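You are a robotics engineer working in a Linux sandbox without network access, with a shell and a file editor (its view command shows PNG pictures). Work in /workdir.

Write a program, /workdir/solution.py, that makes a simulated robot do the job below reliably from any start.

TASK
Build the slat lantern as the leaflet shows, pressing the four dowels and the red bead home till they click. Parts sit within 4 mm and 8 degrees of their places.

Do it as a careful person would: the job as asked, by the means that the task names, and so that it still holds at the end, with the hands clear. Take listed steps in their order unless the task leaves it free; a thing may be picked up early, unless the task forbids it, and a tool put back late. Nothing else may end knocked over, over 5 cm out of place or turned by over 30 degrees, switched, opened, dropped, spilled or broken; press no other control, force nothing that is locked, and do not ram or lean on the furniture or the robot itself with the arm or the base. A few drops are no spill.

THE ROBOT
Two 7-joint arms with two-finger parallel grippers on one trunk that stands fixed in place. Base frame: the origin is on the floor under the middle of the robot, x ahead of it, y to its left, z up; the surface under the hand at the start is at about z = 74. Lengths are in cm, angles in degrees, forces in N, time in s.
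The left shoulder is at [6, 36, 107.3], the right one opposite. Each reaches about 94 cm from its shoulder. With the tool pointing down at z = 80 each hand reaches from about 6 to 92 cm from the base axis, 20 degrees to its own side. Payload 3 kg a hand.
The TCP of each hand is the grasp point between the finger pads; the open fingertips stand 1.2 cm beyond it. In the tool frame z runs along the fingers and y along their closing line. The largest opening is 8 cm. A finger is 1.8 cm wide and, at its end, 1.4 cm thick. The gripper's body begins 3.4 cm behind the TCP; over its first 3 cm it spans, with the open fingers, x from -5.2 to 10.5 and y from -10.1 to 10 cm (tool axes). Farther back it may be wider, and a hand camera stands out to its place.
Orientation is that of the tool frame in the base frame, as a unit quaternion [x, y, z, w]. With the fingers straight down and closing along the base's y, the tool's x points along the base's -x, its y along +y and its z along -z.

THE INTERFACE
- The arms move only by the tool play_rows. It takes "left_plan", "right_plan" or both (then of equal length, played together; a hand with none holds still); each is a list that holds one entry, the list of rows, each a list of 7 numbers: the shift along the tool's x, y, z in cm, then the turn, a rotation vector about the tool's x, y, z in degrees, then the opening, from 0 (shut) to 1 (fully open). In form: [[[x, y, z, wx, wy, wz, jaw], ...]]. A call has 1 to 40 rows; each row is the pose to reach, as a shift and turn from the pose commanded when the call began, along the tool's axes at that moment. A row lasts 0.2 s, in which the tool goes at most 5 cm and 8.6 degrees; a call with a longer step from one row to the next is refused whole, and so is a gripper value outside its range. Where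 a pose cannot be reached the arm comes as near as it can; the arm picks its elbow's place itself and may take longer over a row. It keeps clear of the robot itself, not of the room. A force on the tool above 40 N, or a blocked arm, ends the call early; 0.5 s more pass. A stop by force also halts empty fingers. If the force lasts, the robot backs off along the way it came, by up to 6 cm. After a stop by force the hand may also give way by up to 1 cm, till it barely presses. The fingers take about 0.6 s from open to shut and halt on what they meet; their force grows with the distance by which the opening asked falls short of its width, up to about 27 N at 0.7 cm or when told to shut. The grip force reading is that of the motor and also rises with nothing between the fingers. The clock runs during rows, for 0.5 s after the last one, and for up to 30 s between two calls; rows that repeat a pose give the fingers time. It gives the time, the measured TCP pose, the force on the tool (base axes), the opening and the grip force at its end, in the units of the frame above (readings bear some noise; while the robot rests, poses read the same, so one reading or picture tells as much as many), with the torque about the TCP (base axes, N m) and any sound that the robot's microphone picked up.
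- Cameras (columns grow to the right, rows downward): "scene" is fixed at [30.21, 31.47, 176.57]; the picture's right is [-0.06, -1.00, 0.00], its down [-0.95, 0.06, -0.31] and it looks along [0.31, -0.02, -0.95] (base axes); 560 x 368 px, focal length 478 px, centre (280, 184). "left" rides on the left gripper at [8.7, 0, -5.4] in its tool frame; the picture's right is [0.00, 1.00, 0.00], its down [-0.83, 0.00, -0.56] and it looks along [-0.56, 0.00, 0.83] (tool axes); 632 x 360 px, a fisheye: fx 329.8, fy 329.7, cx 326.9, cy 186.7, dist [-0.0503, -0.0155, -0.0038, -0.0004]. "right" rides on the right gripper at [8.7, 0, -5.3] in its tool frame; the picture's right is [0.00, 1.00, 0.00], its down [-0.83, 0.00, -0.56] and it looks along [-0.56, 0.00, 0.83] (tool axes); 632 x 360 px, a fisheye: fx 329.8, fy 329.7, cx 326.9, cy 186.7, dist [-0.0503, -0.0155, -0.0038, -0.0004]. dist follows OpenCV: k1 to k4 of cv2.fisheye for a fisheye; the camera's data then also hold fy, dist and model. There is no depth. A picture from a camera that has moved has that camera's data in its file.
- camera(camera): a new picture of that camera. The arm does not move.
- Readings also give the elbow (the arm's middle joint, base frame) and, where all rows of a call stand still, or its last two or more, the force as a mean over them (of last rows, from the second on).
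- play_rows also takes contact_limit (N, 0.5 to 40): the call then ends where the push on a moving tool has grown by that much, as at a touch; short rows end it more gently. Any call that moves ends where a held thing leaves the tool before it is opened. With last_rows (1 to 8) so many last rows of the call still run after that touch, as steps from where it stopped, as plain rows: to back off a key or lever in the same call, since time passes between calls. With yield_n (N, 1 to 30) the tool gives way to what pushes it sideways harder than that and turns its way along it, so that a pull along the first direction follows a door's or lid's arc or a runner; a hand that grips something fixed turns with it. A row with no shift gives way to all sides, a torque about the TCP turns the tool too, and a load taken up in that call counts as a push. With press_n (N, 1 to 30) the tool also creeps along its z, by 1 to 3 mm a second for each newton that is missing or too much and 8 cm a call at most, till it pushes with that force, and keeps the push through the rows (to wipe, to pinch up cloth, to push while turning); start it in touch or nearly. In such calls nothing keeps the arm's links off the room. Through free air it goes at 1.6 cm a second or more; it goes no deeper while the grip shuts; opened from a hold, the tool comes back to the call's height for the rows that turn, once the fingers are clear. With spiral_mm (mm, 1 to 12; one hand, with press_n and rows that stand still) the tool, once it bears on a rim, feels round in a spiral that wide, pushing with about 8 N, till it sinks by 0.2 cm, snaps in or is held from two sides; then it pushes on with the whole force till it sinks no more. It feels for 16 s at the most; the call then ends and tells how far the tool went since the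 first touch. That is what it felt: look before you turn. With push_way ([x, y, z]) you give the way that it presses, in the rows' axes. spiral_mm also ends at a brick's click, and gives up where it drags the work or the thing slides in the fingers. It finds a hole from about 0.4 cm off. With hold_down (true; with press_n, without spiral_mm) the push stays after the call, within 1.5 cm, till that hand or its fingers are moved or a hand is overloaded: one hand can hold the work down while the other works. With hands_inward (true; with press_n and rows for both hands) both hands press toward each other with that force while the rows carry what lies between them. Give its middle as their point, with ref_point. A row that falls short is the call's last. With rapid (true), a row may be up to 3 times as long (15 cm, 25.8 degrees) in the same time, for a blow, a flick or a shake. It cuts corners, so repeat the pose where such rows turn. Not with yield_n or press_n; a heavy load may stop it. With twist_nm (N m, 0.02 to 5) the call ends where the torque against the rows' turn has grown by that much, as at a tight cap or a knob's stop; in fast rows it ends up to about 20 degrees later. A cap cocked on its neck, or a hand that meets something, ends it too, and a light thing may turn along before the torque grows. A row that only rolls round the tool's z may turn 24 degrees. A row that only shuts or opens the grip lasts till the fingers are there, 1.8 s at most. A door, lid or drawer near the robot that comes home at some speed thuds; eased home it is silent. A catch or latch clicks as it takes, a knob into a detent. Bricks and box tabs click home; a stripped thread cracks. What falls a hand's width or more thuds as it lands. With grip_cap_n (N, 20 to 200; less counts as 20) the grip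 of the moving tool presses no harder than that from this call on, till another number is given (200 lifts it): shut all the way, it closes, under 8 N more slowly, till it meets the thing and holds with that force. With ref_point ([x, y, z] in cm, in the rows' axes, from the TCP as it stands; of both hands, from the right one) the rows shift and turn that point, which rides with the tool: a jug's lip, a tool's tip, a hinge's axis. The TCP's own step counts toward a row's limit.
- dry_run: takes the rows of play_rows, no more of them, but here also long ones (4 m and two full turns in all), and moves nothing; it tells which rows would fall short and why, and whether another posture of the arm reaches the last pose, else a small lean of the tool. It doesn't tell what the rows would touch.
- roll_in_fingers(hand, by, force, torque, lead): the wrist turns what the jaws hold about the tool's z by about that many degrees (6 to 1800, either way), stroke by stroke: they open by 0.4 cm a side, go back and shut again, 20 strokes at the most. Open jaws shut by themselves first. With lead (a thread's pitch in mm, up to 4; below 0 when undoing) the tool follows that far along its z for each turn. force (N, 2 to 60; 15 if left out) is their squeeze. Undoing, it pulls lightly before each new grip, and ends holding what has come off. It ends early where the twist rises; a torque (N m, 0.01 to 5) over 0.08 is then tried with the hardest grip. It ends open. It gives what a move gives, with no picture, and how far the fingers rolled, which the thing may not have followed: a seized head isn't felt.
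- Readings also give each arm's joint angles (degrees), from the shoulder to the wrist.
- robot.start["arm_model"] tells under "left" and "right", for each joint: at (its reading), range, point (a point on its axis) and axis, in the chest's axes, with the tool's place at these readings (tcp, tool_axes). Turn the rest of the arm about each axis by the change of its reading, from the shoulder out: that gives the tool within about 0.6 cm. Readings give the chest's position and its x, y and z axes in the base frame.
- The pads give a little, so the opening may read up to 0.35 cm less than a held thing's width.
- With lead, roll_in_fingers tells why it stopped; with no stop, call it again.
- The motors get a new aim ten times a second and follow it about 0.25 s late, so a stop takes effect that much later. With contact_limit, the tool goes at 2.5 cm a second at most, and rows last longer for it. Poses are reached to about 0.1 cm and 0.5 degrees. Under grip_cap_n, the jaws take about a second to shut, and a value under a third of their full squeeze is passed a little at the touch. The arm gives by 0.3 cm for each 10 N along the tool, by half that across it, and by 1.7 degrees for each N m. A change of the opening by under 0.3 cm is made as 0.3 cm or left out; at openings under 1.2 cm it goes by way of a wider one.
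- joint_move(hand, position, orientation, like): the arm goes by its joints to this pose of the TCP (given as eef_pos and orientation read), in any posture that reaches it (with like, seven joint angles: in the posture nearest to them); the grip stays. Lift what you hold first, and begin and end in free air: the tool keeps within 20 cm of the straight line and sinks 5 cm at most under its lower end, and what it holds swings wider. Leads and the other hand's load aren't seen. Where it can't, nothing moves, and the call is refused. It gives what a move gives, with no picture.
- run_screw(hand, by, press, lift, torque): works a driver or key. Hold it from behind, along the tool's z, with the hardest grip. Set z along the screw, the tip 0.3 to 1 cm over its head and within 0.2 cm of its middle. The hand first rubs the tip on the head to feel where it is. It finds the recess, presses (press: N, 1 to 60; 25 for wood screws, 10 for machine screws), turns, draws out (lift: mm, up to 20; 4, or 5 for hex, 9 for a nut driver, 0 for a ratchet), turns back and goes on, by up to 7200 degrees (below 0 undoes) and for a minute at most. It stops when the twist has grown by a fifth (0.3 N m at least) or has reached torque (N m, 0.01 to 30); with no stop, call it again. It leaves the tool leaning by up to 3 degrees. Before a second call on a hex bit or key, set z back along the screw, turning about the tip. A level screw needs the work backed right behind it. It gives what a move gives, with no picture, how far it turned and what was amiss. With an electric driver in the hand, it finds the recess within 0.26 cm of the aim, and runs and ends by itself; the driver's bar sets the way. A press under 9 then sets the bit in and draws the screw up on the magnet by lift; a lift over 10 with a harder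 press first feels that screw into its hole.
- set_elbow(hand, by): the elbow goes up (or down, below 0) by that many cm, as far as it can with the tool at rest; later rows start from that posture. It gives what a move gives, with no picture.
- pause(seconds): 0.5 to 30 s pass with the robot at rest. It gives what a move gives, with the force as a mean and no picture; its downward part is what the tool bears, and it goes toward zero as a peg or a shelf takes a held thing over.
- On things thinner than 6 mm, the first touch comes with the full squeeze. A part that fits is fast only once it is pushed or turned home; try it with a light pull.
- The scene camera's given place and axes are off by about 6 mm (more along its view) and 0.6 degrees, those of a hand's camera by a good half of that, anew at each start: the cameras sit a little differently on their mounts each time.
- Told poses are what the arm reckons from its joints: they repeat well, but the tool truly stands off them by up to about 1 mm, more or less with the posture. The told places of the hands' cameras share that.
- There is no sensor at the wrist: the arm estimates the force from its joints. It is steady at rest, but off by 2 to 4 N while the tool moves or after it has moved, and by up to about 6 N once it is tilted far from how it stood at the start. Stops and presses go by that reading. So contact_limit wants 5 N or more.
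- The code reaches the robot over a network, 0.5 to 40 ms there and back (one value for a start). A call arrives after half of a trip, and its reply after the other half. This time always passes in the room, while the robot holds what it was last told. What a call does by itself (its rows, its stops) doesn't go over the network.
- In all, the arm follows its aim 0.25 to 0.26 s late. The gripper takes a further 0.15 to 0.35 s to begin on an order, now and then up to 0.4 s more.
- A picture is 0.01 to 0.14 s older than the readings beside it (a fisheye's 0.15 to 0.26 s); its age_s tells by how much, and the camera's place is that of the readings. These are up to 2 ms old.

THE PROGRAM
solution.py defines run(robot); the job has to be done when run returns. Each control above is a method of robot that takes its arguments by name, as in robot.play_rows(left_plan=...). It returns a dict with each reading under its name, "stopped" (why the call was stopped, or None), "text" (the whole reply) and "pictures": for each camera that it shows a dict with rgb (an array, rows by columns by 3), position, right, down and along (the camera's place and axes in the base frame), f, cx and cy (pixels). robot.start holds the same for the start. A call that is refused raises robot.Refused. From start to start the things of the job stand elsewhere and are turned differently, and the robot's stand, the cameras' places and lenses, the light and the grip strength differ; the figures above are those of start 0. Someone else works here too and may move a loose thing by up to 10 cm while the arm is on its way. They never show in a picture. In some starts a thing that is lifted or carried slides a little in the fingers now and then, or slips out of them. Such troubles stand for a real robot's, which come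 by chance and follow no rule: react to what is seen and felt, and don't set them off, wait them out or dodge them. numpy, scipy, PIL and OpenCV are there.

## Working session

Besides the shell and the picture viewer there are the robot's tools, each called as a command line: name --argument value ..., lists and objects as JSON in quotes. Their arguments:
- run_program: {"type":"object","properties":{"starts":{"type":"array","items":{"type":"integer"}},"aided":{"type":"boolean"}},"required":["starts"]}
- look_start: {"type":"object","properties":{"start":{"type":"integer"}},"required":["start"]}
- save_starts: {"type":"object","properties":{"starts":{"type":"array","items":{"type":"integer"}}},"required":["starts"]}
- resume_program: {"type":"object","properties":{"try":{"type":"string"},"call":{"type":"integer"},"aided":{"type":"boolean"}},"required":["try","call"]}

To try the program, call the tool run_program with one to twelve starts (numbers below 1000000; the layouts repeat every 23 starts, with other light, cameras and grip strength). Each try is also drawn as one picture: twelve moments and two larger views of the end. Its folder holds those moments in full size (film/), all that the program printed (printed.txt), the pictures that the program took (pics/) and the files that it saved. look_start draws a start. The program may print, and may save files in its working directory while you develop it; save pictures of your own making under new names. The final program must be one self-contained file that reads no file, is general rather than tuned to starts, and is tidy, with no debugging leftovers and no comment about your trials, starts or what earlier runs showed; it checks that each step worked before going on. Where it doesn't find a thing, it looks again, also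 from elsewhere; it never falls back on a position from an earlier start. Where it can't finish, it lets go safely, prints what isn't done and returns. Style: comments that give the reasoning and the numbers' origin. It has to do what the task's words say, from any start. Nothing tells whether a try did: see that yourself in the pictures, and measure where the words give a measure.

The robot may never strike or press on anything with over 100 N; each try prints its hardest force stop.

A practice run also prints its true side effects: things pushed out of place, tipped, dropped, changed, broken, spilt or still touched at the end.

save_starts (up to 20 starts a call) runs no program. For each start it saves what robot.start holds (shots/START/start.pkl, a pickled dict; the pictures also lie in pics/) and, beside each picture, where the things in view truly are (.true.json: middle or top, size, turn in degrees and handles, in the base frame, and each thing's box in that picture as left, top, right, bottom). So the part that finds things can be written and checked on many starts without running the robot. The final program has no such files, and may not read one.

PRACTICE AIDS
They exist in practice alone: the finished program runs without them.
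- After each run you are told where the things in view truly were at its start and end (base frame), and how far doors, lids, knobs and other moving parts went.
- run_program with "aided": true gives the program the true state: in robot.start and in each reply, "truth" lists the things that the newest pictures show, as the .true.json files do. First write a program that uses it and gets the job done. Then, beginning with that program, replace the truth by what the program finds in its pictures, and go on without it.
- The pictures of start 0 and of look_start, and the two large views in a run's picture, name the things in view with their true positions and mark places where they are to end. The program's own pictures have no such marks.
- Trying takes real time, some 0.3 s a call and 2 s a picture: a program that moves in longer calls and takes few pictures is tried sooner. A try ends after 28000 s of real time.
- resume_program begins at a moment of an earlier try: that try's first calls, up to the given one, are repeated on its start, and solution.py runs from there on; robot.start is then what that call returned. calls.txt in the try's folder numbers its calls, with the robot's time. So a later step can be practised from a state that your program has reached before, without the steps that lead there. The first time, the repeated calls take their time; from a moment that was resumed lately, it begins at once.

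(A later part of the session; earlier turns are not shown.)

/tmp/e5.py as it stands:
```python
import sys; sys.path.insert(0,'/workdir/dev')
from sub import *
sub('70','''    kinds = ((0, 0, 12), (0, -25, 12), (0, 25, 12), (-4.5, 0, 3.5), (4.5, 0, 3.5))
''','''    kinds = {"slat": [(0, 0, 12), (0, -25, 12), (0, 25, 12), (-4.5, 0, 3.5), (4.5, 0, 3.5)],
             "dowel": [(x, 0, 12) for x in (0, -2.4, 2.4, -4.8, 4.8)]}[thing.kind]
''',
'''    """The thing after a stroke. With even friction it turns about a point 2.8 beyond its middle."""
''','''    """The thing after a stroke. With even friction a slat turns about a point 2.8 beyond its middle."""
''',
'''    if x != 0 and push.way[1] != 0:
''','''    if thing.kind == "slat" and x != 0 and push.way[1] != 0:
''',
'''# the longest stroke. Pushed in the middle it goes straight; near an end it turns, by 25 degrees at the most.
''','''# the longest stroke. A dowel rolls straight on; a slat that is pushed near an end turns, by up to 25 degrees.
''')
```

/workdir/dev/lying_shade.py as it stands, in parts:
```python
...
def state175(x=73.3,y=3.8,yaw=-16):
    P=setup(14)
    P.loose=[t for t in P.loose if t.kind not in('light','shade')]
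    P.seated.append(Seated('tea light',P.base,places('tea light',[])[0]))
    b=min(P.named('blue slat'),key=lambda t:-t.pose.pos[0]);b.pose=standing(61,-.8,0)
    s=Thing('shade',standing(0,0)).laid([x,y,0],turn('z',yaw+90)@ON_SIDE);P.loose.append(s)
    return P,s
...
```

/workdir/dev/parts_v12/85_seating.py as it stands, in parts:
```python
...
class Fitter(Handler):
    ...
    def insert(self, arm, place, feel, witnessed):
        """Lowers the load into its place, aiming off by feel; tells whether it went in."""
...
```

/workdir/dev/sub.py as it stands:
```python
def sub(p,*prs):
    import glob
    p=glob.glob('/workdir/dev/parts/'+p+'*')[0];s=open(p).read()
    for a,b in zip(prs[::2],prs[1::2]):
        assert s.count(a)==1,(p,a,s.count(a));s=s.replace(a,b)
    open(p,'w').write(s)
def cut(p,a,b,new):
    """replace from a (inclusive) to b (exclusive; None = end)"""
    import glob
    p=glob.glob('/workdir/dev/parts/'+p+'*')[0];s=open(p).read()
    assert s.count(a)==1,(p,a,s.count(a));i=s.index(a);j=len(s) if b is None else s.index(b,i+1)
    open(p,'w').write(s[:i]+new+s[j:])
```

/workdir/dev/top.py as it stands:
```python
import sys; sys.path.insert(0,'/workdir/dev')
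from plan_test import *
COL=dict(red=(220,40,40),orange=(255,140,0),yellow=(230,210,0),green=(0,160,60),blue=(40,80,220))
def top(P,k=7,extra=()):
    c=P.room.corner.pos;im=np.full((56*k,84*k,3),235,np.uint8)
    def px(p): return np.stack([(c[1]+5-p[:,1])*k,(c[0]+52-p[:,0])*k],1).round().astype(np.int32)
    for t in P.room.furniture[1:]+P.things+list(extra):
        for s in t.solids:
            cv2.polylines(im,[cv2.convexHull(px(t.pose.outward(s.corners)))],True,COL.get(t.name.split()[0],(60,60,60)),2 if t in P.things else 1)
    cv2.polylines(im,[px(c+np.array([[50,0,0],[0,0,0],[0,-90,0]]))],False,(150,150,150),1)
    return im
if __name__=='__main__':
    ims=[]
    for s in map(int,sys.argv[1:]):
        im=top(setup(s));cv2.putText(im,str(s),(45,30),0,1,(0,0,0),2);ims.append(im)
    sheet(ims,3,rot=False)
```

```bash
cd /workdir && cat dev/parts/60_bench.py
```

```text
# ---------------------------------------------------------------------------------------------
# The bench: what lies where, and how the hands get about
# ---------------------------------------------------------------------------------------------
# Clearances. Things are known to about 0.15 cm, the room and the hand's own shape to about 0.4.
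FINGER_ROOM, BODY_ROOM = 0.15, 0.55
TRAVEL_ROOMS = (2.0, 0.7, 0.35)  # in free moves the arm lags and cuts corners, so more is better
LOAD_ROOM = 0.6  # how high over things a load is carried, should it have slid down
TOUCH = 10.0  # a push that counts as a touch; the force reading is off by up to 6 N

# Where the hands look from, as seen from the table's near left corner: x, y, z, yaw, pitch. The
# yaws differ widely because only a turn about the vertical shows how a camera sits in its mount.
LOOKOUTS = {"left": [(6, -16, 23, 0, 0), (20, -14, 28, 0, -10), (18, -30, 21, -70, 0),
                     (16, -36, 20, 0, 0), (18, -42, 21, 55, 0), (8, -52, 25, -15, 0)],
            "right": [(6, -64, 26, 0, 0), (24, -68, 28, 0, -5), (12, -50, 22, 55, 0),
                      (14, -58, 23, -30, 0)]}
ELSEWHERE = (5, -6, 0, 20, 0)  # added to these for a second look at what hasn't been found
KIT = ["base", "roof", "rack", "shade", "tea light", "bead"] + [c + " slat" for c in LAYERS] * 2


# A way is a list of poses, which are joined by straight lines, and of leaps, in which the joints go
# straight to new angles.
Leap = namedtuple("Leap", "pose joints")


def slide_of(name):
    """How far a load may slide down in the fingers and still be held."""
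    return 1.8 if name == "shade" else 1.1


def at_height(arm, pose, z):
    return arm.drawn_in(Pose([*pose.pos[:2], z], pose.rot))


def in_way(arm, space, pose, width=None, load=None, room=None, limbs=True):
    """The things that the arm comes too near to at a pose; room is the clearance for all of it."""
    found = space.touched(arm.finger_pair(pose, width), room or FINGER_ROOM)
    for body in (HAND.at(pose), *(arm.limbs(pose) if limbs else ())):
        found |= space.touched(body, room or BODY_ROOM)
    if load:
        found |= space.touched(load.at((pose @ load.pose).lifted(-slide_of(load.name))), room or FINGER_ROOM)
    return found


class Postures:
    """Tells which postures keep an arm's limbs clear and its joints within their ranges.

    An arm that is too near to something or to a joint's end already, or too twisted, may only not get worse.
    """

    def __init__(self, arm, space):
        self.arm, self.space = arm, space
        self.room = next((r for r in (BODY_ROOM, 0, -1, -2) if self.clear(arm.joints, r + 0.15)), -3)
        self.most = max(TWIST_MOST, abs(arm.joints[2]) + 2)
        self.leeway = min(3, arm.linkage.leeway(arm.joints) - 1)

    def clear(self, joints, room):
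        limbs = self.arm.limbs(self.arm.linkage.chain(joints)[0], joints)
        return not any(self.space.touched(limb, room) for limb in limbs)

    def fits(self, joints):
        return (self.arm.linkage.leeway(joints) > self.leeway and abs(joints[2]) <= self.most
                and self.clear(joints, self.room))

    def near_hand(self, pose, room):
        return in_way(self.arm, self.space, pose, load=self.arm.load, room=room, limbs=False)

    def run_through(self, joints, poses):
        """The joints at each of the poses, as far as they fit, and the most that the arm twists."""
        found, twist = [joints], 0
        for a, b in zip(poses, poses[1:]):
            for pose in self.arm.line(a, b, 2.5):
                joints = self.arm.linkage.follow(joints, pose)
                twist = max(twist, abs(joints[2]))
                if not self.fits(joints):
                    return found, np.inf
            found.append(joints)
        return found, twist

    def can_leap(self, start, end, stray, steps):
        """Whether the joints can go straight from start to end; stray is how far the hand may swerve.

        With the wrist or the shoulder stretched out, the arm doesn't take the posture asked.
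        """
        if end[5] < 3 or abs(end[1]) < 6:
            return False
        first, last = (self.arm.linkage.chain(joints)[0].pos for joints in (start, end))
        for share in np.linspace(1, 0, steps, endpoint=False):
            joints = start + share * (end - start)
            pose = self.arm.linkage.chain(joints)[0]
            if norm(pose.pos - first - share * (last - first)) > stray or pose.pos[2] < min(first[2], last[2]) - 4:
                return False
            if not self.fits(joints) or self.near_hand(pose, 0.5 + stray / 10):
                return False
        return True

    def with_elbow(self, way, then):
        """The way, with a swing of the elbow put in where the limbs need one; or None.

        then are the poses that follow on it.
        """
        poses = [self.arm.pose, *way, *then]
        plain, twist = self.run_through(self.arm.joints, poses)
        best = (twist - 12, way)  # a swing has to be worth it
        for i in sorted({0, 1, len(way) // 2, len(way) - 1, len(way)} & set(range(len(plain)))):
            for sense in (1, -1) if best[0] > TWIST_EASY else ():
                for joints in self.arm.linkage.swings(plain[i], sense):
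                    if not self.can_leap(plain[i], joints, 2, 2):
                        break
                    twist = self.run_through(joints, poses[i:])[1] if abs(joints[2]) < best[0] else np.inf
                    if twist < best[0]:
                        best = (twist, [*way[:i], Leap(poses[i], joints), *way[i:]])
        return best[1] if best[0] < np.inf else None


class Bench:
    def __init__(self, robot):
        self.robot = robot
        self.left, self.right = Arm(robot, "left"), Arm(robot, "right")
        self.room = None
        self.loose = []  # what stands on the table
        self.seated = []  # what sits in the rack or on the base
        self.failed = []  # the poses of grips that haven't worked

    def other(self, arm):
        return self.right if arm.side == "left" else self.left

    @property
    def things(self):
        return self.loose + self.seated

    def named(self, name):
        return [t for t in self.loose if t.name == name]

    def on(self, holder):
        return [t for t in self.seated if t.holder is holder]

    def riders(self, holder):
        """What shows, besides its outline, where a thing stands: the parts on it, and open holes."""
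        parts = [t for t in self.on(holder) if t.kind in ("dowel", "slat", "roof")]
        holes = places("dowel", parts) if holder.kind == "base" else []
        return parts + [Seated("hole", holder, place.lifted(DOWEL_SUNK)) for place in holes]

    def scene(self):
        """All that can hide something from a camera."""
        return [*self.things, self.room.leaflet, *(a.carried() for a in (self.left, self.right) if a.load)]

    # --- getting about ---
    def space(self, arm=None, without=(), also=()):
        """What is in the way; with an arm, the other arm too."""
        large, other = [*self.room.furniture, *also], arm and self.other(arm)
        if other:
            large += other.body() + ([other.carried()] if other.load else [])
        return Space([t for t in self.things if t not in without], large)

    def tracks(self, start, goal):
        """Tracks as seen from above: straight, with the turn first, by a place with room to turn in,
        backing out from beside the leaflet first, and bowed to either side. All keep over the table."""
        yield [start, goal]
        yield [start, Pose(start.pos, goal.rot), goal]
        corner = self.room.corner
        middle, aside = corner.inward((start.pos + goal.pos) / 2), unit(cross(UP, goal.pos - start.pos))
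        for x, y in ((middle[0], -18), (12, -18), (8, -26)):
            via = corner.outward([min(x, middle[0]), min(y, middle[1]), middle[2]])
            yield [start, Pose(via, start.rot), Pose(via, goal.rot), goal]
        if corner.inward(start.pos)[0] > 24:
            yield [start, start.shifted([-14, 0, 0]), goal]
        for via in (corner.outward(middle + bow * aside) for bow in (-9, 9, -16, 16)):
            if self.room.on_table(via, 6):
                yield [start, Pose(via, goal.rot), goal]

    def low_way(self, arm, track):
        """The track, just over whatever lies under it, so that a load can't fall far; and its cost."""
        space, level = Space(self.things, [self.room.table]), min(track[0].pos[2], track[-1].pos[2])
        poses = track[:1] + [p for a, b in zip(track, track[1:]) for p in arm.line(a, b, 1.5)]
        heights = [next((z for z in level + np.arange(0, 15, 0.5) if not in_way(
            arm, space, at_height(arm, p, z), load=arm.load, room=LOAD_ROOM, limbs=False)), level + 15) for p in poses]
        heights = ndimage.maximum_filter1d(heights, 3)
        bends = np.r_[True, np.abs(np.diff(heights, 2)) > 0.01, True]
        way = [at_height(arm, p, z) for p, z, bend in zip(poses, heights, bends)
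               if bend or any(p.close_to(corner) for corner in track)]
        return np.sum(heights - level + 2), [*way, track[-1]]

    def ways(self, arm, goal):
        """Ways to a goal, each with the room to be kept on it: low ones for a load, then ever higher
        ones, and last those that pass under the other hand."""
        tracks, (bottom, top) = list(self.tracks(arm.pose, goal)), sorted((arm.pose.pos[2], goal.pos[2]))
        if arm.load and norm((goal.pos - arm.pose.pos)[:2]) > 3:
            for _, way in sorted((self.low_way(arm, t) for t in tracks), key=lambda low: low[0]):
                yield way, TRAVEL_ROOMS[-1]
        levels = [top + rise for rise in (0, 3, 7, 12)] + [z for z in (bottom + 8, bottom + 3) if z < top]
        for room, level, track in itertools.product(TRAVEL_ROOMS, levels, tracks):
            yield [*(at_height(arm, p, level) for p in track), goal], room

    def route(self, arm, goal, then=()):
        """A free way to a goal, or None."""
        if not arm.reaches(goal):
            return None
        postures = Postures(arm, self.space(arm))
        too_near = postures.near_hand

        def free(pose, room):
            found = too_near(pose, room)
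            if arm.spare(pose) < -0.5 or not found <= near[room]:
                return False
            rising = norm((pose.pos - arm.pose.pos)[:2]) < 0.5 and pose.pos[2] >= arm.pose.pos[2]
            return not found or too_near(pose, 0.1) <= (touching if rising else set())

        # What the hand is near to at either end can't be given that much room on the way.
        near = {room: too_near(arm.pose, room) | too_near(goal, room) for room in TRAVEL_ROOMS}
        touching, failures = too_near(arm.pose, 0.1), 0
        for whole, room in self.ways(arm, goal):
            way = [b for a, b in zip([arm.pose] + whole, whole) if b is goal or not a.close_to(b)]
            if all(free(p, room) for a, b in zip([arm.pose] + way, way) for p in arm.line(a, b, 1.4)):
                way, failures = postures.with_elbow(way, then), failures + 1
                if way or failures > 12:
                    return way
        return None

    def route_by_leap(self, arm, goal, then=()):
        """A way on which the arm first leaps back to its plain posture, with the hand upright; or None.

        After a grip that leans far over, the wrist may stand so that no straight line leads on.
        """
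        postures, ghost = Postures(arm, self.space(arm)), copy.copy(arm)
        upright = from_vector(swing(goal.rot[:, 2], -UP)) @ goal.rot
        touching = postures.near_hand(arm.pose, 0.1)
        for rise in (0, 3, 7, 12):
            start = arm.drawn_in(arm.pose.lifted(rise))
            joints, twist = postures.run_through(arm.joints, [arm.pose, start])
            if twist == np.inf or any(postures.near_hand(p, 0.1) - touching for p in arm.line(arm.pose, start, 1)):
                break
            if postures.near_hand(start, 0.1):
                continue
            for higher, pos in itertools.product((0, 5, 10), (start.pos, goal.pos, arm.rest.pos)):
                ghost.pose = at_height(arm, Pose(pos, upright), max(start.pos[2], pos[2]) + higher)
                ghost.joints = arm.plain_posture(ghost.pose)
                steps = int(np.abs(ghost.joints - joints[-1]).max() / 3) + 2
                if postures.can_leap(joints[-1], ghost.joints, 12, steps):
                    onward = self.route(ghost, goal, then)
                    if onward:
                        return [start, Leap(ghost.pose, ghost.joints), *onward]
        return None

    def get_clear(self, arm):
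        """Takes a hand sideways off whatever it would scrape along as it rises, unless its load is
        threaded on something, which it would drag along."""
        space = self.space(arm)
        if arm.load and space.touched(arm.carried(), -0.3):
            return None
        too_near = Postures(arm, space).near_hand
        touching = too_near(arm.pose, 0.1)
        for far, bearing in itertools.product((0, 1, 2, 3.5), range(0, 360, 45)):
            aside = arm.pose.shifted(far * turn("z", bearing)[:, 0] + UP * min(far, 0.6))
            if all(too_near(p, 0.1) <= touching for p in arm.line(arm.pose, aside, 0.5)) and arm.reaches(aside):
                if not any(too_near(aside.lifted(rise), TRAVEL_ROOMS[-1]) for rise in (1, 2, 4, 7, 10)):
                    return far and arm.move(aside, pace=0.5, settle=1, contact_limit=TOUCH)
        return None

    def go(self, arm, way):
        """Follows a way and comes to rest; gives the reason of a stop, or None."""
        if not way:
            return None
        for i, step in enumerate(way):
            if isinstance(step, Leap):
                return self.go(arm, way[:i]) or arm.leap(*step) or self.go(arm, way[i + 1:])
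        pace = 2.5 if arm.load else 3.5
        # Only on the way down could something that stands unseen be caught against the table.
        if way[-1].pos[2] < min([arm.pose, *way][-2].pos[2] - 1, TABLE + 15):
            return arm.move(*way[:-1], pace=pace) or arm.move(way[-1], pace=0.5, settle=2, contact_limit=TOUCH)
        return arm.move(*way, pace=pace, settle=2)

    def way_out(self, arm, goal, then=()):
        """A way for a hand that has no plain one, or None."""
        self.get_clear(arm)
        return self.route(arm, goal, then) or self.route_by_leap(arm, goal, then)

    def travel(self, arm, goal, then=()):
        """Takes a hand to a goal in free air, in a posture from which it can go on through then."""
        way = self.route(arm, goal, then)
        if way is None:
            self.park(self.other(arm))
            way = self.way_out(arm, goal, then) or self.route(arm, goal, then[:1])
        if way is None:
            raise Trouble(f"there is no free way for the {arm.side} hand")
        stopped = self.go(arm, way)
        trace("travel", arm.side, len(way), stopped, arm.pose.pos, arm.joints, arm.elbow)  # DEV
        if stopped:
            raise Trouble(f"the {arm.side} hand was stopped on its way ({stopped})")
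        if not arm.pose.close_to(goal, 1.2):
            raise Trouble(f"the {arm.side} hand fell short of its goal")

    def park(self, arm):
        """Takes a hand out of the other one's way, to the front of its own shoulder."""
        if not arm.pose.close_to(arm.rest):
            self.go(arm, self.route(arm, arm.rest) or self.way_out(arm, arm.rest))

    # --- looking ---
    def look(self, arm):
        return View(arm.picture(), arm.camera, [arm.finger_pair(fat=0.15), *self.other(arm).body()])

    def tour(self, offset=0):
        """Pictures of the whole table, from all lookouts that can be got to."""
        views = []
        for arm in (self.left, self.right):
            for x, y, z, yaw, pitch in np.add(LOOKOUTS[arm.side], offset):
                spot = arm.drawn_in(self.room.corner @ tool([x, y, z], yaw, pitch))
                if not self.route(arm, spot):
                    self.park(arm)
                if self.route(arm, spot):
                    self.travel(arm, spot)
                    views.append(self.look(arm))
                    views[-1].hands += [arm.carried()] if arm.load else []
            self.park(arm)
        return views

    def survey(self):
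        """Finds the room and the kit, and calibrates the cameras on it."""
        # Nothing is known yet but that the hands start in free air, high over the table's front.
        self.right.move(self.right.rest)
        for y, pitch in ((22, 8), (12, 15), (30, 15)):
            self.left.move(tool([56, y, TABLE + 31], 0, pitch), settle=2)
            first = self.look(self.left)
            self.room = find_room([first])
            if self.room:
                break
        else:
            raise Trouble("the leaflet isn't to be seen")
        views = [first] + self.tour()
        self.room = find_room(views) or self.room
        # Until the cameras are calibrated their views disagree, so each mark is sought in one alone.
        calibrate(views, find([n for n in KIT if is_mark(n)], views, self.room, count=1))
        self.room = find_room(views) or self.room
        self.loose = find(KIT, views, self.room)
        calibrate(views, self.loose)
        for thing in self.loose:
            fit(thing, best_views(thing, views, self.things), freedom_of(thing), self.things, (0.3,))
            self.take_in(thing, views)

    def take_in(self, thing, views):
        """Notes what goes with a thing that has been found: the base's grain, the rack's dowels."""
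        if thing.kind == "base":
            thing.pose = along_grain(thing, views, self.things)
        if thing.kind == "rack":
            self.seated = [t for t in self.seated if t.holder is not thing]
            dowels = [Seated("dowel", thing, Pose([k * RACK_PITCH, 0, RACK_FLOOR])) for k in (-1.5, -0.5, 0.5, 1.5)]
            self.seated += [dowel for dowel in dowels if is_wood(dowel, views, self.things)]

    def missing(self):
        """The names of the parts of the kit whose places aren't known."""
        known = self.things + [arm.load for arm in (self.left, self.right) if arm.load]
        return list((Counter(KIT + ["dowel"] * 4) - Counter(t.name for t in known)).elements())

    def is_there(self, thing, views, reaches=(0.8, 0.4, 0.2)):
        """Fits a thing, and what rides on it, to views; tells whether it is there."""
        before = thing.pose
        score = fit(thing, views, freedom_of(thing), self.scene(), reaches, self.riders(thing))
        trace("refit", thing.name, score, thing.pose.pos - before.pos, wrap(thing.pose.yaw - before.yaw))  # DEV
        if score < enough(thing) or thing.kind == "slat" and not is_whole(thing, views, self.scene()):
            thing.pose = before
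            return False
        return True

    def seek_base(self, base, views):
        """Finds a base that has been shifted, by the uppermost flat part on it."""
        top = [base, *(t for t in self.on(base) if t.kind in ("slat", "roof"))][-1]
        before, place = base.pose, base.pose.inverse() @ top.pose
        guesses = Overview(views, self.room).guesses(top.name, [], place.pos[2])
        for pose in (g.pose @ t @ place.inverse() for g in guesses for t in turns_of(top)):
            base.pose = standing(*pose.pos[:2], pose.yaw)
            if abs(wrap(pose.yaw - before.yaw)) <= 45 and self.is_there(base, best_views(base, views, self.loose)):
                return
        base.pose = before

    def resurvey(self, offset):
        """Looks the whole table over again and forgets what is no longer where it was; gives the views."""
        views = self.tour(offset)
        for rack in self.named("rack"):  # it is fixed to the table, but its dowels may be gone
            self.take_in(rack, views)
        for thing in [t for t in self.loose if t.kind != "rack"]:
            near = any(norm(view.pose.pos - thing.middle) < 45 for view in views)  # farther off, little shows
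            if not near or self.is_there(thing, best_views(thing, views, self.loose), (0.5, 0.25)):
                continue
            trace("gone", thing.name, thing.pose.pos)  # DEV
            if thing.kind == "base":
                self.seek_base(thing, views)
            else:
                self.loose.remove(thing)
        return views

    def seek(self, name, views):
        found = find_anyhow(name, views, self.room, self.things)
        trace("missing", name, found and found.pose, found and found.pose.tilt)  # DEV
        if found:
            snap("found " + name, best_views(found, views, self.things, 2) or views[:1], [found])  # DEV
            self.loose.append(found)
            self.take_in(found, views)
```

```bash
cd /workdir; grep -l "shade" runs/*/printed.txt | xargs grep -c -i "shade has slipped\|shade isn't\|get at the shade" | grep -v ":0" ; grep -h "shift shade" runs/*/trace.txt | head -30; cat dev/x_drop.py; cat dev/exp/e5.py
```

```text
runs/022_start58/printed.txt:4
runs/024_start77/printed.txt:1
runs/025_start110/printed.txt:1
runs/030_start138/printed.txt:1
runs/031_start141/printed.txt:1
runs/041_start175/printed.txt:9
[119] ===== shade : shift shade right [ 90.37 -14.46  74.  ] 36 0 7.30 (61.00,24.70,74.00 r[ 0.  0. 45.])
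[74] ===== shade : shift shade right [ 90.54 -14.36  74.  ] 36 0 7.30 (61.10,24.90,74.00 r[ 0.  0. 45.])
[84] ===== shade : shift shade right [ 90.3  -14.19  74.  ] 36 2 7.30 (60.90,24.90,74.00 r[ 0.  0. 45.])
[71] ===== shade : shift shade right [ 90.41 -14.27  74.  ] 36 2 7.30 (61.00,24.90,74.00 r[ 0.  0. 45.])
_play = Arm.play
_rng = [None]
_drops = Counter()
DROP = {"dowel": 0.3, "slat": 0.45, "roof": 0.5, "bead": 0.5, "light": 0.3}
def _dropping(self, poses, **options):
    if _rng[0] is None: _rng[0] = np.random.default_rng(int(self.robot.start["pictures"]["scene"]["rgb"].sum()) % 100000)
    r = _rng[0]
    if self.load is not None and self.source is not _drops.get("last") and len(poses) > 6 and not options and self.source.name != "shade":
        _drops["last"] = self.source
        fresh = isinstance(self.source, Seated) or self.source.stands
        if fresh and _drops[self.load.name] < 2 and r.random() < DROP[self.load.kind]:
            _drops[self.load.name] += 1
            k = int(r.integers(2, len(poses) - 1))
            _play(self, poses[:k])
            trace("INJECT drop", self.load.name, self.carried().middle)
            self.jaw = min(1, (self.width + 1.2) / 8); _play(self, [self.pose] * 4); self.jaw = 0; _play(self, [self.pose] * 4)
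            return "injected"
    return _play(self, poses, **options)
Arm.play = _dropping
def run(robot):
    robot = Spy(robot)
    b = Builder(robot)
    restore(b, "/workdir/runs/018_start5/state0201.pkl")
    arm = b.left
    slat = b.named("red slat")[0]
    arm.set_fingers(0)
    def drag(pitch, depth, back, bite, hook=False):
        yaw = slat.pose.yaw + (90 if abs(wrap(slat.pose.yaw)) < 90 else -90)
        way = -turn("z", yaw)[:, 0]
        tips = tool(slat.pose.pos + UP * SLAT_HIGH - way * back, yaw, pitch)
        pose = tips @ Pose([-0.9 * np.sign(pitch), 0, -TIP])
        if hook: pose = pose.lifted(-0.6)
        pose = b.look_over(arm, slat, slat.pose.inverse() @ pose)
        p0 = slat.pose
        if hook:
            b.descend(arm, pose); pressed = arm.pose
        else:
            b.descend(arm, pose, short=0.6)
            b.lower(arm, pose.lifted(-0.5), pace=0.1, limit=5.0)
            pressed = arm.pose.lifted(-depth)
        f0 = arm.force
        stopped = arm.move(pressed, pressed.shifted(way * bite), pace=0.4)
        went = arm.pose.pos - pressed.pos
        f1 = arm.force
        arm.move(arm.pose.lifted(1.2), arm.drawn_in(approach(arm.pose)[0]), pace=2, settle=2)
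        slat.pose = p0.shifted(way * bite * 0.5)
        v = b.look(arm)
        b.refit(slat, v, (1.6, 0.8, 0.4, 0.2))
        snap("drag", [v], [slat])
        print(f"pitch {pitch} depth {depth} back {back} hook {hook} bite {bite}", stopped, "hand", went, "slat", slat.pose.pos - p0.pos, round(wrap(slat.pose.yaw - p0.yaw), 1), f0, f1)
    for a in [(0, 0.3, 0, 2), (0, 0.45, 0, 2), (8, 0.3, 0.6, 2), (16, 0.3, 0.5, 2), (16, 0.3, 1.4, 2, True)]:
        try: drag(*a)
        except Trouble as t: print(a, t)
    b.park(arm)
    arm = b.right
    rack = b.named("rack")[0]
    arm.set_fingers(0)
    pose = tool(rack.pose.pos + [-2.9, -3, 2.4], 0, 8)
    b.travel(arm, pose.lifted(4)); arm.move(pose, pace=0.5, contact_limit=8)
    b.refit(rack, b.look(arm)); print("rack", rack.pose.pos)
    print(arm.move(pose.shifted([1.5, 0, 0]), pace=0.15, contact_limit=8), arm.pose.pos - pose.pos, arm.force)
    arm.move(pose, pose.lifted(5), settle=2)
    b.refit(rack, b.look(arm), (1.5, .8, .4, .2)); print("rack", rack.pose.pos, rack.pose.yaw)
```

```bash
cd /workdir && for r in 022_start58 024_start77 025_start110 030_start138 031_start141; do echo "== $r"; head -8 runs/$r/printed.txt; tail -1 runs/$r/printed.txt; grep -n "shade" runs/$r/trace.txt | cut -c1-200 | head -14; done
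```

```text
== 022_start58
the shade isn't where it was
the shade isn't where it was
the shade isn't where it was
the shade isn't where it was
open: ['shade', 'dowel', 'red slat', 'orange slat', 'yellow slat', 'green slat', 'blue slat', 'roof', 'bead']
open: ['shade', 'dowel', 'red slat', 'orange slat', 'yellow slat', 'green slat', 'blue slat', 'roof', 'bead']
28:[42] ===== shade : shift blue slat left [74.74 26.89 74.  ] 0 3 3.30 (62.40,-2.10,74.00 r[0. 0. 0.])
38:[57] ===== shade : build shade left [57.77  4.66 74.  ] 0 0 7.30 (0.00,0.00,2.40 r[  -0.   -0. -105.])
40:[60] refit shade 0.44 [0.02 0.1  0.  ] 0.00
41:[60] TROUBLE the shade isn't where it was
53:[82] ===== shade : build shade left [57.77  4.68 74.  ] 0 0 7.30 (0.00,0.00,2.40 r[  -0.   -0. -105.])
55:[86] refit shade 0.44 [0.01 0.09 0.  ] 0.00
56:[86] TROUBLE the shade isn't where it was
68:[108] ===== shade : build shade left [57.76  4.66 74.  ] 0 0 7.30 (0.00,0.00,2.40 r[  -0.   -0. -105.])
70:[112] refit shade 0.44 [0.03 0.14 0.  ] 0.00
71:[112] TROUBLE the shade isn't where it was
84:[135] ===== shade : build shade left [57.77  4.65 74.  ] 0 0 7.30 (0.00,0.00,2.40 r[  -0.   -0. -105.])
86:[139] refit shade 0.45 [0.  0.1 0. ] 0.00
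87:[139] TROUBLE the shade isn't where it was
== 024_start77
the left hand was stopped on its way (injected)
the left hand was stopped on its way (injected)
the shade isn't where it was
the left hand was stopped on its way (stopped in row 15 (left hand): the held thing left the tool; the commanded pose is now the measured one)
no shade is to be found
no shade is to be found
no shade is to be found
no shade is to be found
Not done: shade, dowel, red slat, orange slat, yellow slat, green slat, blue slat, roof, bead
32:[60] refit shade 0.74 [0.01 0.02 0.  ] 0.00
60:[74] ===== shade : shift blue slat left [75.91 27.   74.  ] 0 0 3.30 (62.50,-2.30,74.00 r[0. 0. 0.])
81:[108] refit shade 0.72 [ 0.   -0.02  0.  ] 0.00
94:[108] ===== shade : build shade left [60.03 13.27 74.  ] 0 0 7.30 (0.00,0.00,2.40 r[  -0.   -0. -105.])
96:[112] refit shade 0.00 [ 0.71 -0.46  0.  ] 0.00
97:[112] TROUBLE the shade isn't where it was
122:[135] sits shade 0.01 [0.67 0.1  0.  ] (0.16,-0.66,2.40 r[ 0.  0. -0.]) top [ 0.16 -0.66  9.  ]
123:[135] anyhow shade [(0.8, array([61.68, 18.26, 77.3 ]), 0, True), (0.82, array([61.67, 18.26, 77.3 ]), 0, True), (0.82, array([61.67, 18.26, 77.3 ]), 0, True), (0.82, array([61.67, 18.26, 77.3 ]),
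124:[135] missing shade (61.67,18.26,74.00 r[ 0.   0.  21.6]) 0.00
125:[135] ===== shade : build shade left [61.67 18.26 74.  ] 0 0 7.30 (0.00,0.00,2.40 r[  -0.   -0. -105.])
127:[139] refit shade 0.56 [-0.02  0.02  0.  ] 0.00
129:[141] gripped shade 5.88 [-0.6  0.6 -0.3] (0.05,0.00,5.36 r[   0.  -179.9    0. ])
156:[167] sits shade 0.00 [0.71 0.23 0.  ] (0.29,-0.69,2.40 r[ 0.  0. -0.]) top [ 0.29 -0.69  9.  ]
157:[167] anyhow shade []
== 025_start110
the shade isn't seen as it should sit in the fingers
the left hand was stopped on its way (stopped in row 18 (left hand): the force on the tool changed by as much as was asked; the commanded pose now lies on the row's line, as far along as the tool got)
there is no free way for the left hand
there is no room to put the shade down
the shade can't be put in as it is held
there is no room to put the shade down
the shade can't be put in as it is held
there is no room to put the shade down
Not done: shade, dowel, red slat, orange slat, yellow slat, green slat, blue slat, roof, bead
24:[40] ===== shade : shift blue slat left [75.44 26.75 74.  ] 0 0 3.30 (65.60,2.20,74.00 r[0. 0. 0.])
34:[54] ===== shade : build shade left [60.63 14.32 74.  ] 0 0 7.30 (0.00,0.00,2.40 r[  -0.   -0. -105.])
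36:[57] refit shade 0.66 [-0.02  0.01  0.  ] 0.00
38:[59] gripped shade 5.83 [1.9 0.2 0.7] (-0.11,-0.00,5.43 r[ -0.  179.8   0. ])
42:[62] load shade 0.34 (-1.99,0.07,0.23 r[-5.4 38.5  0. ])
46:[64] load shade 0.21 (-4.19,-0.07,-0.93 r[ 3.8 33.8  0. ])
47:[64] TROUBLE the shade isn't seen as it should sit in the fingers
81:[95] load shade 0.31 (-1.30,-0.05,-0.17 r[ 4.4  2.7 -0. ])
85:[97] load shade 0.33 (-2.36,-0.08,-0.24 r[ 0.1 23.9 -0. ])
88:[98] TROUBLE too there is no room to put the shade down
112:[120] TROUBLE the shade can't be put in as it is held
113:[120] TROUBLE too there is no room to put the shade down
138:[143] TROUBLE the shade can't be put in as it is held
139:[143] TROUBLE too there is no room to put the shade down
== 030_start138
something is in the way of the tea light
the shade isn't where it was
the left hand was stopped on its way (stopped in row 8 (left hand): the held thing left the tool; the commanded pose is now the measured one)
The lantern is built.
The lantern is built.
70:[107] refit shade 0.61 [0. 0. 0.] 0.00
100:[123] ===== shade : shift orange slat left [74.11 41.92 74.  ] 0 0 3.30 (54.90,-1.30,74.00 r[ -0.  -0. -90.])
110:[138] ===== shade : shift orange slat left [73.97 37.53 74.  ] 0 0 3.30 (72.90,43.70,74.00 r[0. 0. 0.])
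120:[152] ===== shade : build shade left [63.76 11.6  74.  ] 0 0 7.30 (0.00,0.00,2.40 r[  -0.   -0. -105.])
122:[155] refit shade 0.00 [0. 0. 0.] 0.00
123:[155] TROUBLE the shade isn't where it was
150:[177] sits shade 0.05 [0.52 0.35 0.  ] (0.35,-0.52,2.40 r[ 0.  0. -0.]) top [ 0.35 -0.52  9.  ]
151:[177] anyhow shade [(0.75, array([71.12, 11.43, 77.3 ]), 0, True), (0.77, array([71.12, 11.43, 77.3 ]), 0, True), (0.75, array([71.12, 11.43, 77.3 ]), 0, True), (0.77, array([71.12, 11.43, 77.3 ])
152:[177] missing shade (71.12,11.43,74.00 r[  0.    0.  -13.7]) 0.00
153:[177] ===== shade : build shade left [71.12 11.43 74.  ] 0 0 7.30 (0.00,0.00,2.40 r[  -0.   -0. -105.])
155:[181] refit shade 0.59 [0.01 0.01 0.  ] 0.00
157:[183] gripped shade 5.90 [ 1.2 -0.1 -0.9] (-0.09,0.00,4.19 r[  0.  179.8  -0. ])
161:[186] load shade 0.77 (-0.08,-0.06,0.10 r[-0.9 -0.9 -0. ])
165:[191] sits shade 0.62 [ 0.04 -0.05  0.  ] (-0.05,-0.04,2.40 r[  -0.   -0. -105.]) top [-0.05 -0.04  9.  ]
== 031_start141
the shade isn't where it was
The lantern is built.
The lantern is built.
24:[40] ===== shade : shift blue slat left [75.68 27.09 74.  ] 0 -3 3.30 (59.50,23.40,74.00 r[  0.   0. 180.])
35:[55] ===== shade : build shade left [58.65  9.81 74.  ] 0 0 7.30 (0.00,0.00,2.40 r[  -0.   -0. -105.])
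37:[58] refit shade 0.04 [0.47 0.15 0.  ] 0.00
38:[58] TROUBLE the shade isn't where it was
62:[80] sits shade 0.03 [ 0.77 -0.36  0.  ] (-0.29,-0.80,2.40 r[0. 0. 0.]) top [-0.29 -0.8   9.  ]
63:[80] anyhow shade [(0.7, array([62.96,  5.59, 77.3 ]), 0, True), (0.73, array([62.96,  5.59, 77.3 ]), 0, True), (0.72, array([62.96,  5.59, 77.3 ]), 0, True)]
64:[80] missing shade (62.96,5.59,74.00 r[ 0.  -0.  27.4]) 0.00
65:[80] ===== shade : build shade left [62.96  5.59 74.  ] 0 0 7.30 (0.00,0.00,2.40 r[  -0.   -0. -105.])
67:[84] refit shade 0.63 [-0.03  0.03  0.  ] 0.00
69:[86] gripped shade 5.90 [-0.1  0.7  0.3] (-0.01,0.00,4.21 r[  0.  179.8  -0. ])
73:[89] load shade 0.61 (0.27,-0.05,-0.22 r[-1.4 -3.6 -0. ])
77:[91] load shade 0.67 (-0.00,0.05,0.08 r[ 0.1 -0.1  0. ])
81:[96] sits shade 0.58 [-0.07  0.13  0.  ] (0.13,0.08,2.40 r[  -0.   -0. -105.]) top [0.13 0.08 9.  ]
```

```bash
cd /workdir && cat > /tmp/t2.py <<'E'
import sys; sys.path.insert(0,'/workdir/dev')
from lying_shade import *
from multiprocessing import Pool
def one(a):
    P,s=state175(*a);log=[];t0=time.time()
    try:
        for k in range(6):
            if act(P,'shade',log): break
    except Trouble: pass
    return a,f'{time.time()-t0:.0f}s',' '.join(log)
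C=[(61,8,y) for y in (0,45,90,135)]+[(62,18,y) for y in (0,45,90,135)]+[(70,0,y) for y in (0,45,90,135)]
with Pool(6) as p:
    for r in p.imap(one,C): print(*r,flush=True)
E
nproc; python3 /tmp/t2.py
```

```text
2
(61, 8, 0) 126s NONE(shade@[(57.7, 8.0)])
(61, 8, 45) 29s SHIFT:ssp-44o2~[61 19] .
(61, 8, 90) 26s SHIFT:ssp-44o-2~[61 19] .
(61, 8, 135) 42s SHIFT:ssRp-44o-1[56 17] ssLEAP~
(62, 18, 0) 49s SHIFT:ssRp-44o-1~~[56 22] ss~
(62, 18, 45) 53s SHIFT:ssp-44o-2~[80 26] .
(62, 18, 90) 15s SHIFT:ssp-44o2^3[80 26] ss~
(62, 18, 135) 86s NONE(shade@[(64.3, 15.7)])
(70, 0, 0) 185s SHIFT:ssp-44o-2SHORT~^7[61 19] .
(70, 0, 45) 46s SHIFT:ssp-44o-2~^3[61 19] .
(70, 0, 90) 27s SHIFT:ssp-44o2~[61 19] .
(70, 0, 135) 38s SHIFT:ssRp-44o1~^3[59 19] .
```

```bash
cd /workdir && cat dev/sub.py && sed -n 55,75p runs/041_start175/calls.txt | cut -c1-200 && cat dev/parts/85_seating.py
```

```text
def sub(p,*prs):
    import glob
    p=glob.glob('/workdir/dev/parts/'+p+'*')[0];s=open(p).read()
    for a,b in zip(prs[::2],prs[1::2]):
        assert s.count(a)==1,(p,a,s.count(a));s=s.replace(a,b)
    open(p,'w').write(s)
def cut(p,a,b,new):
    """replace from a (inclusive) to b (exclusive; None = end)"""
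    import glob
    p=glob.glob('/workdir/dev/parts/'+p+'*')[0];s=open(p).read()
    assert s.count(a)==1,(p,a,s.count(a));i=s.index(a);j=len(s) if b is None else s.index(b,i+1)
    open(p,'w').write(s[:i]+new+s[j:])
55 140.4 s camera
56 142.3 s play_rows
57 145.0 s play_rows
58 145.1 s camera
59 149.0 s play_rows
60 151.0 s play_rows
61 151.9 s play_rows
62 156.2 s play_rows
63 161.0 s play_rows
64 161.0 s camera
65 162.6 s play_rows
66 164.5 s play_rows
67 169.2 s play_rows
68 169.2 s camera
69 172.4 s play_rows
70 172.4 s camera
71 176.7 s play_rows
72 176.7 s camera
73 180.3 s play_rows
74 180.3 s camera
75 183.9 s play_rows
# ---------------------------------------------------------------------------------------------
# Putting parts on the lantern
# ---------------------------------------------------------------------------------------------
# Where a part doesn't go in as aimed, it is tried again a little to each side.
FEELS = [(0, 0, 0), (0, 0, 0), (0.2, 0, 0), (-0.2, 0, 0), (0, 0.2, 0), (0, -0.2, 0)]
GIVE, HARDEST = 0.06, 37.0  # far out, the arm gives by this much for each N; it stops by itself at 40 N


class Fitter(Handler):
    """Lines parts up with the lantern, lowers them into their places and presses them home."""

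    def face(self, arm, target, bearings):
        """Puts a hand where it sees a point from the side, along one of the bearings; tells if it could."""
        for bearing, far, high in itertools.product(bearings, (24, 29, 19), (9.5, 14)):
            spot = tool(target + UP * high - far * turn("z", bearing)[:, 0], bearing, 14)
            if self.route(arm, spot):
                if not arm.load:
                    arm.set_fingers(8)
                self.travel(arm, spot)
                return True
        return False

    def post_witness(self, arm):
        """Has the other hand look along the closing line, to see the lean that the hand's own camera can't."""
        witness, bearing = self.other(arm), heading(arm.pose.rot[:, 1])
        bearing += 180 * (np.sin(np.radians(bearing)) * witness.sign > 0)
        return self.face(witness, arm.carried().middle, bearing + np.array([0, -20, 20, -35, 35]))

    def see_lantern(self, arm, witnessed):
        """Finds the lantern in the hand's view and the witness's; gives these views.

        The witness's view is tied to the lantern, so that the errors of both cameras drop out.
        """
        views = [self.look(arm), self.look(self.other(arm)).detach()] if witnessed else [self.look(arm)]
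        base, before = self.base, self.base.pose
        firm = [t for t in self.riders(base) if t.kind != "roof"]  # the roof shifts as the bead is put on
        score = fit(base, views, (0.3, 0.3, 0, 0, 0, 2), self.scene(), (0.6, 0.3, 0.2), firm,
                    [view.camera for view in views[1:]])
        trace("lantern", score, base.pose.pos - before.pos, wrap(base.pose.yaw - before.yaw), views[-1].camera.mount if witnessed else "")  # DEV
        if score < enough(base):
            snap("nobase", views, [self.base, *self.on(self.base)])  # DEV
            base.pose = before
            raise Trouble("the base isn't where it was")
        for roof in self.built("roof"):
            self.sits_right(roof, views)
        return views

    def built(self, kind):
        return [t for t in self.on(self.base) if t.kind == kind]

    def see_both(self, arm, witnessed):
        """Finds the lantern and the load. Both are seen in one picture, and so alike in error."""
        views = self.see_lantern(arm, witnessed)
        if not self.see_load(arm, views):
            raise Trouble(f"the {arm.load.name} isn't seen as it should sit in the fingers")
        snap("aim " + arm.load.name, views, [arm.carried(), self.base, *self.on(self.base)])  # DEV

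    def as_built(self, thing, place):
        """A place, shifted and turned to suit what the part goes on: the dowels' tops, or the roof's pin."""
        if thing.kind == "bead":
            return Pose(self.built("roof")[0].place.outward([0, 0, KNOB_TOP]), place.rot)
        if thing.kind not in ("slat", "roof"):
            return place
        tops = place.inward([t.place.outward(UP * DOWEL_LONG) for t in self.built("dowel")])
        tops = tops[np.abs(tops[:, 1]) < thing.high[1]] * [1, 1, 0]
        holes = np.round(tops / HOLE) * HOLE
        return place @ Pose(tops.mean(0), turn("z", np.degrees(cross(holes, tops)[:, 2].sum() / (holes ** 2).sum())))

    def over(self, arm, place, height):
        """The tool's pose that holds the load over a place on the base, with its foot at a height."""
        lined_up = self.base.pose @ self.as_built(arm.load, place)
        return lined_up.lifted(height - place.pos[2]) @ arm.load.pose.inverse()

    def aim(self, arm, place, witnessed):
        """Lines the load up just over its place."""
        for _ in range(4):
            self.see_both(arm, witnessed)
            goal = self.over(arm, place, aim_height(arm.load.name))
            trace("aim", goal.pos - arm.pose.pos, to_vector(goal.rot @ arm.pose.rot.T), arm.joints)  # DEV
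            if arm.pose.close_to(goal):
                return
            self.travel(arm, goal)
        raise Trouble(f"the {arm.load.name} can't be lined up")

    @staticmethod
    def press(arm, end):
        """Presses straight down toward the tool's pose end, or a little beyond, till it clicks; then eases off.

        A part stays as it stands at the click, and the arm gives sideways under the load. So it goes
        by short steps, each of which also takes the tool back onto the line.
        """
        asked, deepest = arm.pose, end.pos[2] - 0.5
        while not arm.clicked and arm.force[2] < HARDEST - 2 and min(arm.pose.pos[2], asked.pos[2] + 3) > deepest:
            step = Pose([*end.pos[:2], arm.pose.pos[2] - min(0.25, GIVE * (HARDEST - arm.force[2]))], end.rot)
            asked = asked @ arm.pose.inverse() @ step
            stopped = arm.play([step] * 2)
            trace("press", stopped, arm.clicked, arm.pose.pos - end.pos, to_vector(arm.pose.rot @ end.rot.T), arm.force, arm.width)  # DEV
            if stopped:
                return
        arm.play([arm.pose @ asked.inverse() @ arm.pose] * 2)
        trace("eased", arm.pose.pos - end.pos, arm.force)  # DEV

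    def insert(self, arm, place, feel, witnessed):
        """Lowers the load into its place, aiming off by feel; tells whether it went in."""
        kind, (engage, release) = arm.load.kind, entry(arm.load.name)

        def at(height):
            return self.over(arm, place, height).shifted(feel)

        def short():
            return arm.pose.pos[2] - at(release).pos[2]

        arm.clicked = False
        arm.move(at(engage + 0.6), pace=0.5, contact_limit=TOUCH)
        self.lower(arm, at(release if kind == "slat" else release - 0.3))
        self.check_grip(arm)
        # These have as little as 0.1 cm of play and may come to bear on a rim; then they feel round.
        perched = {"light": 0.2, "shade": 0.2, "bead": 0.45}.get(kind, np.inf)
        if perched < short() < engage - release + 0.5:
            arm.play([arm.pose] * 8, press_n=10, spiral_mm=4, push_way=(-arm.pose.rot[2]).tolist())
            trace("spiral", short(), arm.pose.pos - at(release).pos, arm.force, arm.clicked)  # DEV
        # The bead is pressed afterward: if it slid in the grip, the fingertips would strike the knob.
        if kind in ("light", "shade", "bead"):
            return short() < perched + 0.1
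        if kind == "dowel":
            if short() > engage - release - 0.1:
                return False
            self.press(arm, self.over(arm, place, release))
            if arm.clicked:
                return True
        elif short() > 0.45:
            return False
        # The part may have given way in the fingers instead, so a picture has to confirm it.
        self.see_both(arm, witnessed)
        foot = place.inverse() @ self.base.pose.inverse() @ arm.carried().pose
        trace("in", foot, foot.tilt)  # DEV
        deepest = engage - 0.3 if kind == "dowel" else release + 0.6
        return norm(foot.pos[:2]) < 0.7 and place.pos[2] + foot.pos[2] < deepest

    def seat(self, arm):
        """Puts the load in its place on the lantern, and sees that it sits there."""
        name, kind = arm.load.name, arm.load.kind
        place = self.best_place(arm, arm.load) or self.best_place(arm, arm.load, room=0.1)
        if place is None:
            raise Trouble(f"the {name} can't be put in as it is held")
        self.travel(arm, self.over(arm, place, aim_height(name)), [self.over(arm, place, entry(name)[1])])
        witnessed = kind == "dowel" and self.post_witness(arm)
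        for feel in FEELS:
            self.aim(arm, place, witnessed)
            start = arm.pose
            if self.insert(arm, place, feel, witnessed):
                break
            arm.move(start, pace=1, settle=2)
        else:
            raise Trouble(f"the {name} doesn't go in")
        part = Seated(name, self.base, place)
        part.home = arm.clicked or kind not in PRESSED
        self.seated.append(part)
        self.let_go(arm)
        self.check_seat(arm, part, witnessed)

    def sits_right(self, part, views):
        """Whether a part is seen in its place; notes how it sits there.

        Parts have about 0.15 cm of play. A dowel may lean, and a push fit may stand proud.
        """
        twin, others = Thing(part.name, part.pose), [t for t in self.scene() if t is not part]
        rise = 0 if part.home else 0.8
        freedom = {"dowel": (0.1, 0.1, rise, 1.5, 1.5, 0), "bead": (0.1, 0.1, rise, 0, 0, 0),
                   "slat": (0.15, 0.15, 0.15, 0, 0, 1), "roof": (0.15, 0.15, 0.15, 0.5, 0.5, 1)}
        score = fit(twin, views, freedom.get(part.kind, (0.1, 0.1, 0, 0, 0, 0)), others, (0.5, 0.3, 0.2))
        off = twin.middle - part.middle
        trace("sits", part.name, score, off, self.base.pose.inverse() @ twin.pose, "top", self.base.pose.inward(twin.pose.outward(UP * twin.high[2])))  # DEV
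        snap("sits " + part.name, views, [twin])  # DEV
        if score < enough(part) or norm(off[:2]) > 0.4 or abs(off[2]) > 0.3 + rise:
            return False
        if part.kind in freedom:
            part.pose = twin.pose
        return True

    def check_seat(self, arm, part, witnessed):
        """Looks at a part that has been let go: from above and, in doubt, from the side."""
        if self.sits_right(part, self.see_lantern(arm, witnessed)) or part.kind in PRESSED and part.home:
            return
        if self.face(arm, part.middle, heading(part.middle - arm.shoulder) + np.array([0, -20, 20])):
            if self.sits_right(part, self.see_lantern(arm, False)):
                return
        self.seated.remove(part)
        raise Trouble(f"the {part.name} isn't seen in its place")

    def press_home(self, part):
        """Presses a dowel or the bead on its top with the shut fingertips, till it clicks."""
        arm = self.left
        self.park(self.right)
        place = self.as_built(part, min(places(part.name, []), key=lambda p: norm(p.pos - part.place.pos)))
        top, home = (pose.outward([0, 0, part.high[2] + TIP]) for pose in (part.pose, self.base.pose @ place))
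        space, bearing = self.space(arm, without=[part]), heading(top - arm.shoulder)
        yaws = [yaw for yaw in sorted(range(0, 360, 15), key=lambda yaw: abs(wrap(yaw - bearing)))
                if arm.reaches(tool(top, yaw)) and not in_way(arm, space, tool(home, yaw), 0.0)]
        if not yaws:
            raise Trouble(f"the top of the {part.name} can't be reached")
        arm.set_fingers(0)
        own = self.base.pose.inverse() @ tool(home, yaws[0])
        self.reach_for(arm, part, tool([*top[:2], home[2] + DOWEL_SUNK + 0.6], yaws[0]))
        arm.clicked = False
        self.lower(arm, arm.pose.lifted(-DOWEL_SUNK - 1))
        self.press(arm, self.base.pose @ own)
        # One that bears the hardest push at its full depth has clicked unheard.
        part.home = arm.clicked or abs(arm.pose.pos[2] - home[2]) < 0.15
        self.draw_back(arm)
        if not part.home:
            raise Trouble(f"the {part.name} doesn't click")
        if not arm.clicked:
            print(f"the {part.name} is down at its full depth, but no click was heard")
        part.place = place
        arm.set_fingers(4)
        self.check_seat(arm, part, False)

    def centre_roof(self):
        """The roof has 0.25 of play, and is dragged along as the bead feels for its pin. If it is off
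        by half of what is allowed, it is taken by the bead and shifted back."""
        def off():
            return (roof.pose.pos - self.base.pose.pos) * [1, 1, 0]

        arm, (roof,), (bead,) = self.left, self.built("roof"), self.built("bead")
        space = self.space(arm, without=[bead])
        clear = (g for g in grips(bead, arm) if self.is_clear(arm, space, approach(g.pose), g.opening))
        trace("roof off", off())  # DEV
        grip = next(clear, None) if norm(off()) > 0.2 else None
        if grip:
            arm.set_fingers(grip.opening)
            self.reach_for(arm, bead, grip.pose)
            arm.set_fingers(0)
            arm.move(arm.pose.shifted(-off()), pace=0.1, settle=2, contact_limit=TOUCH)
            self.let_go(arm, grip.opening)
            self.check_seat(arm, bead, False)
            trace("roof off", off())  # DEV
        if norm(off()) > 0.3:
            raise Trouble("the roof sits off the middle")
```

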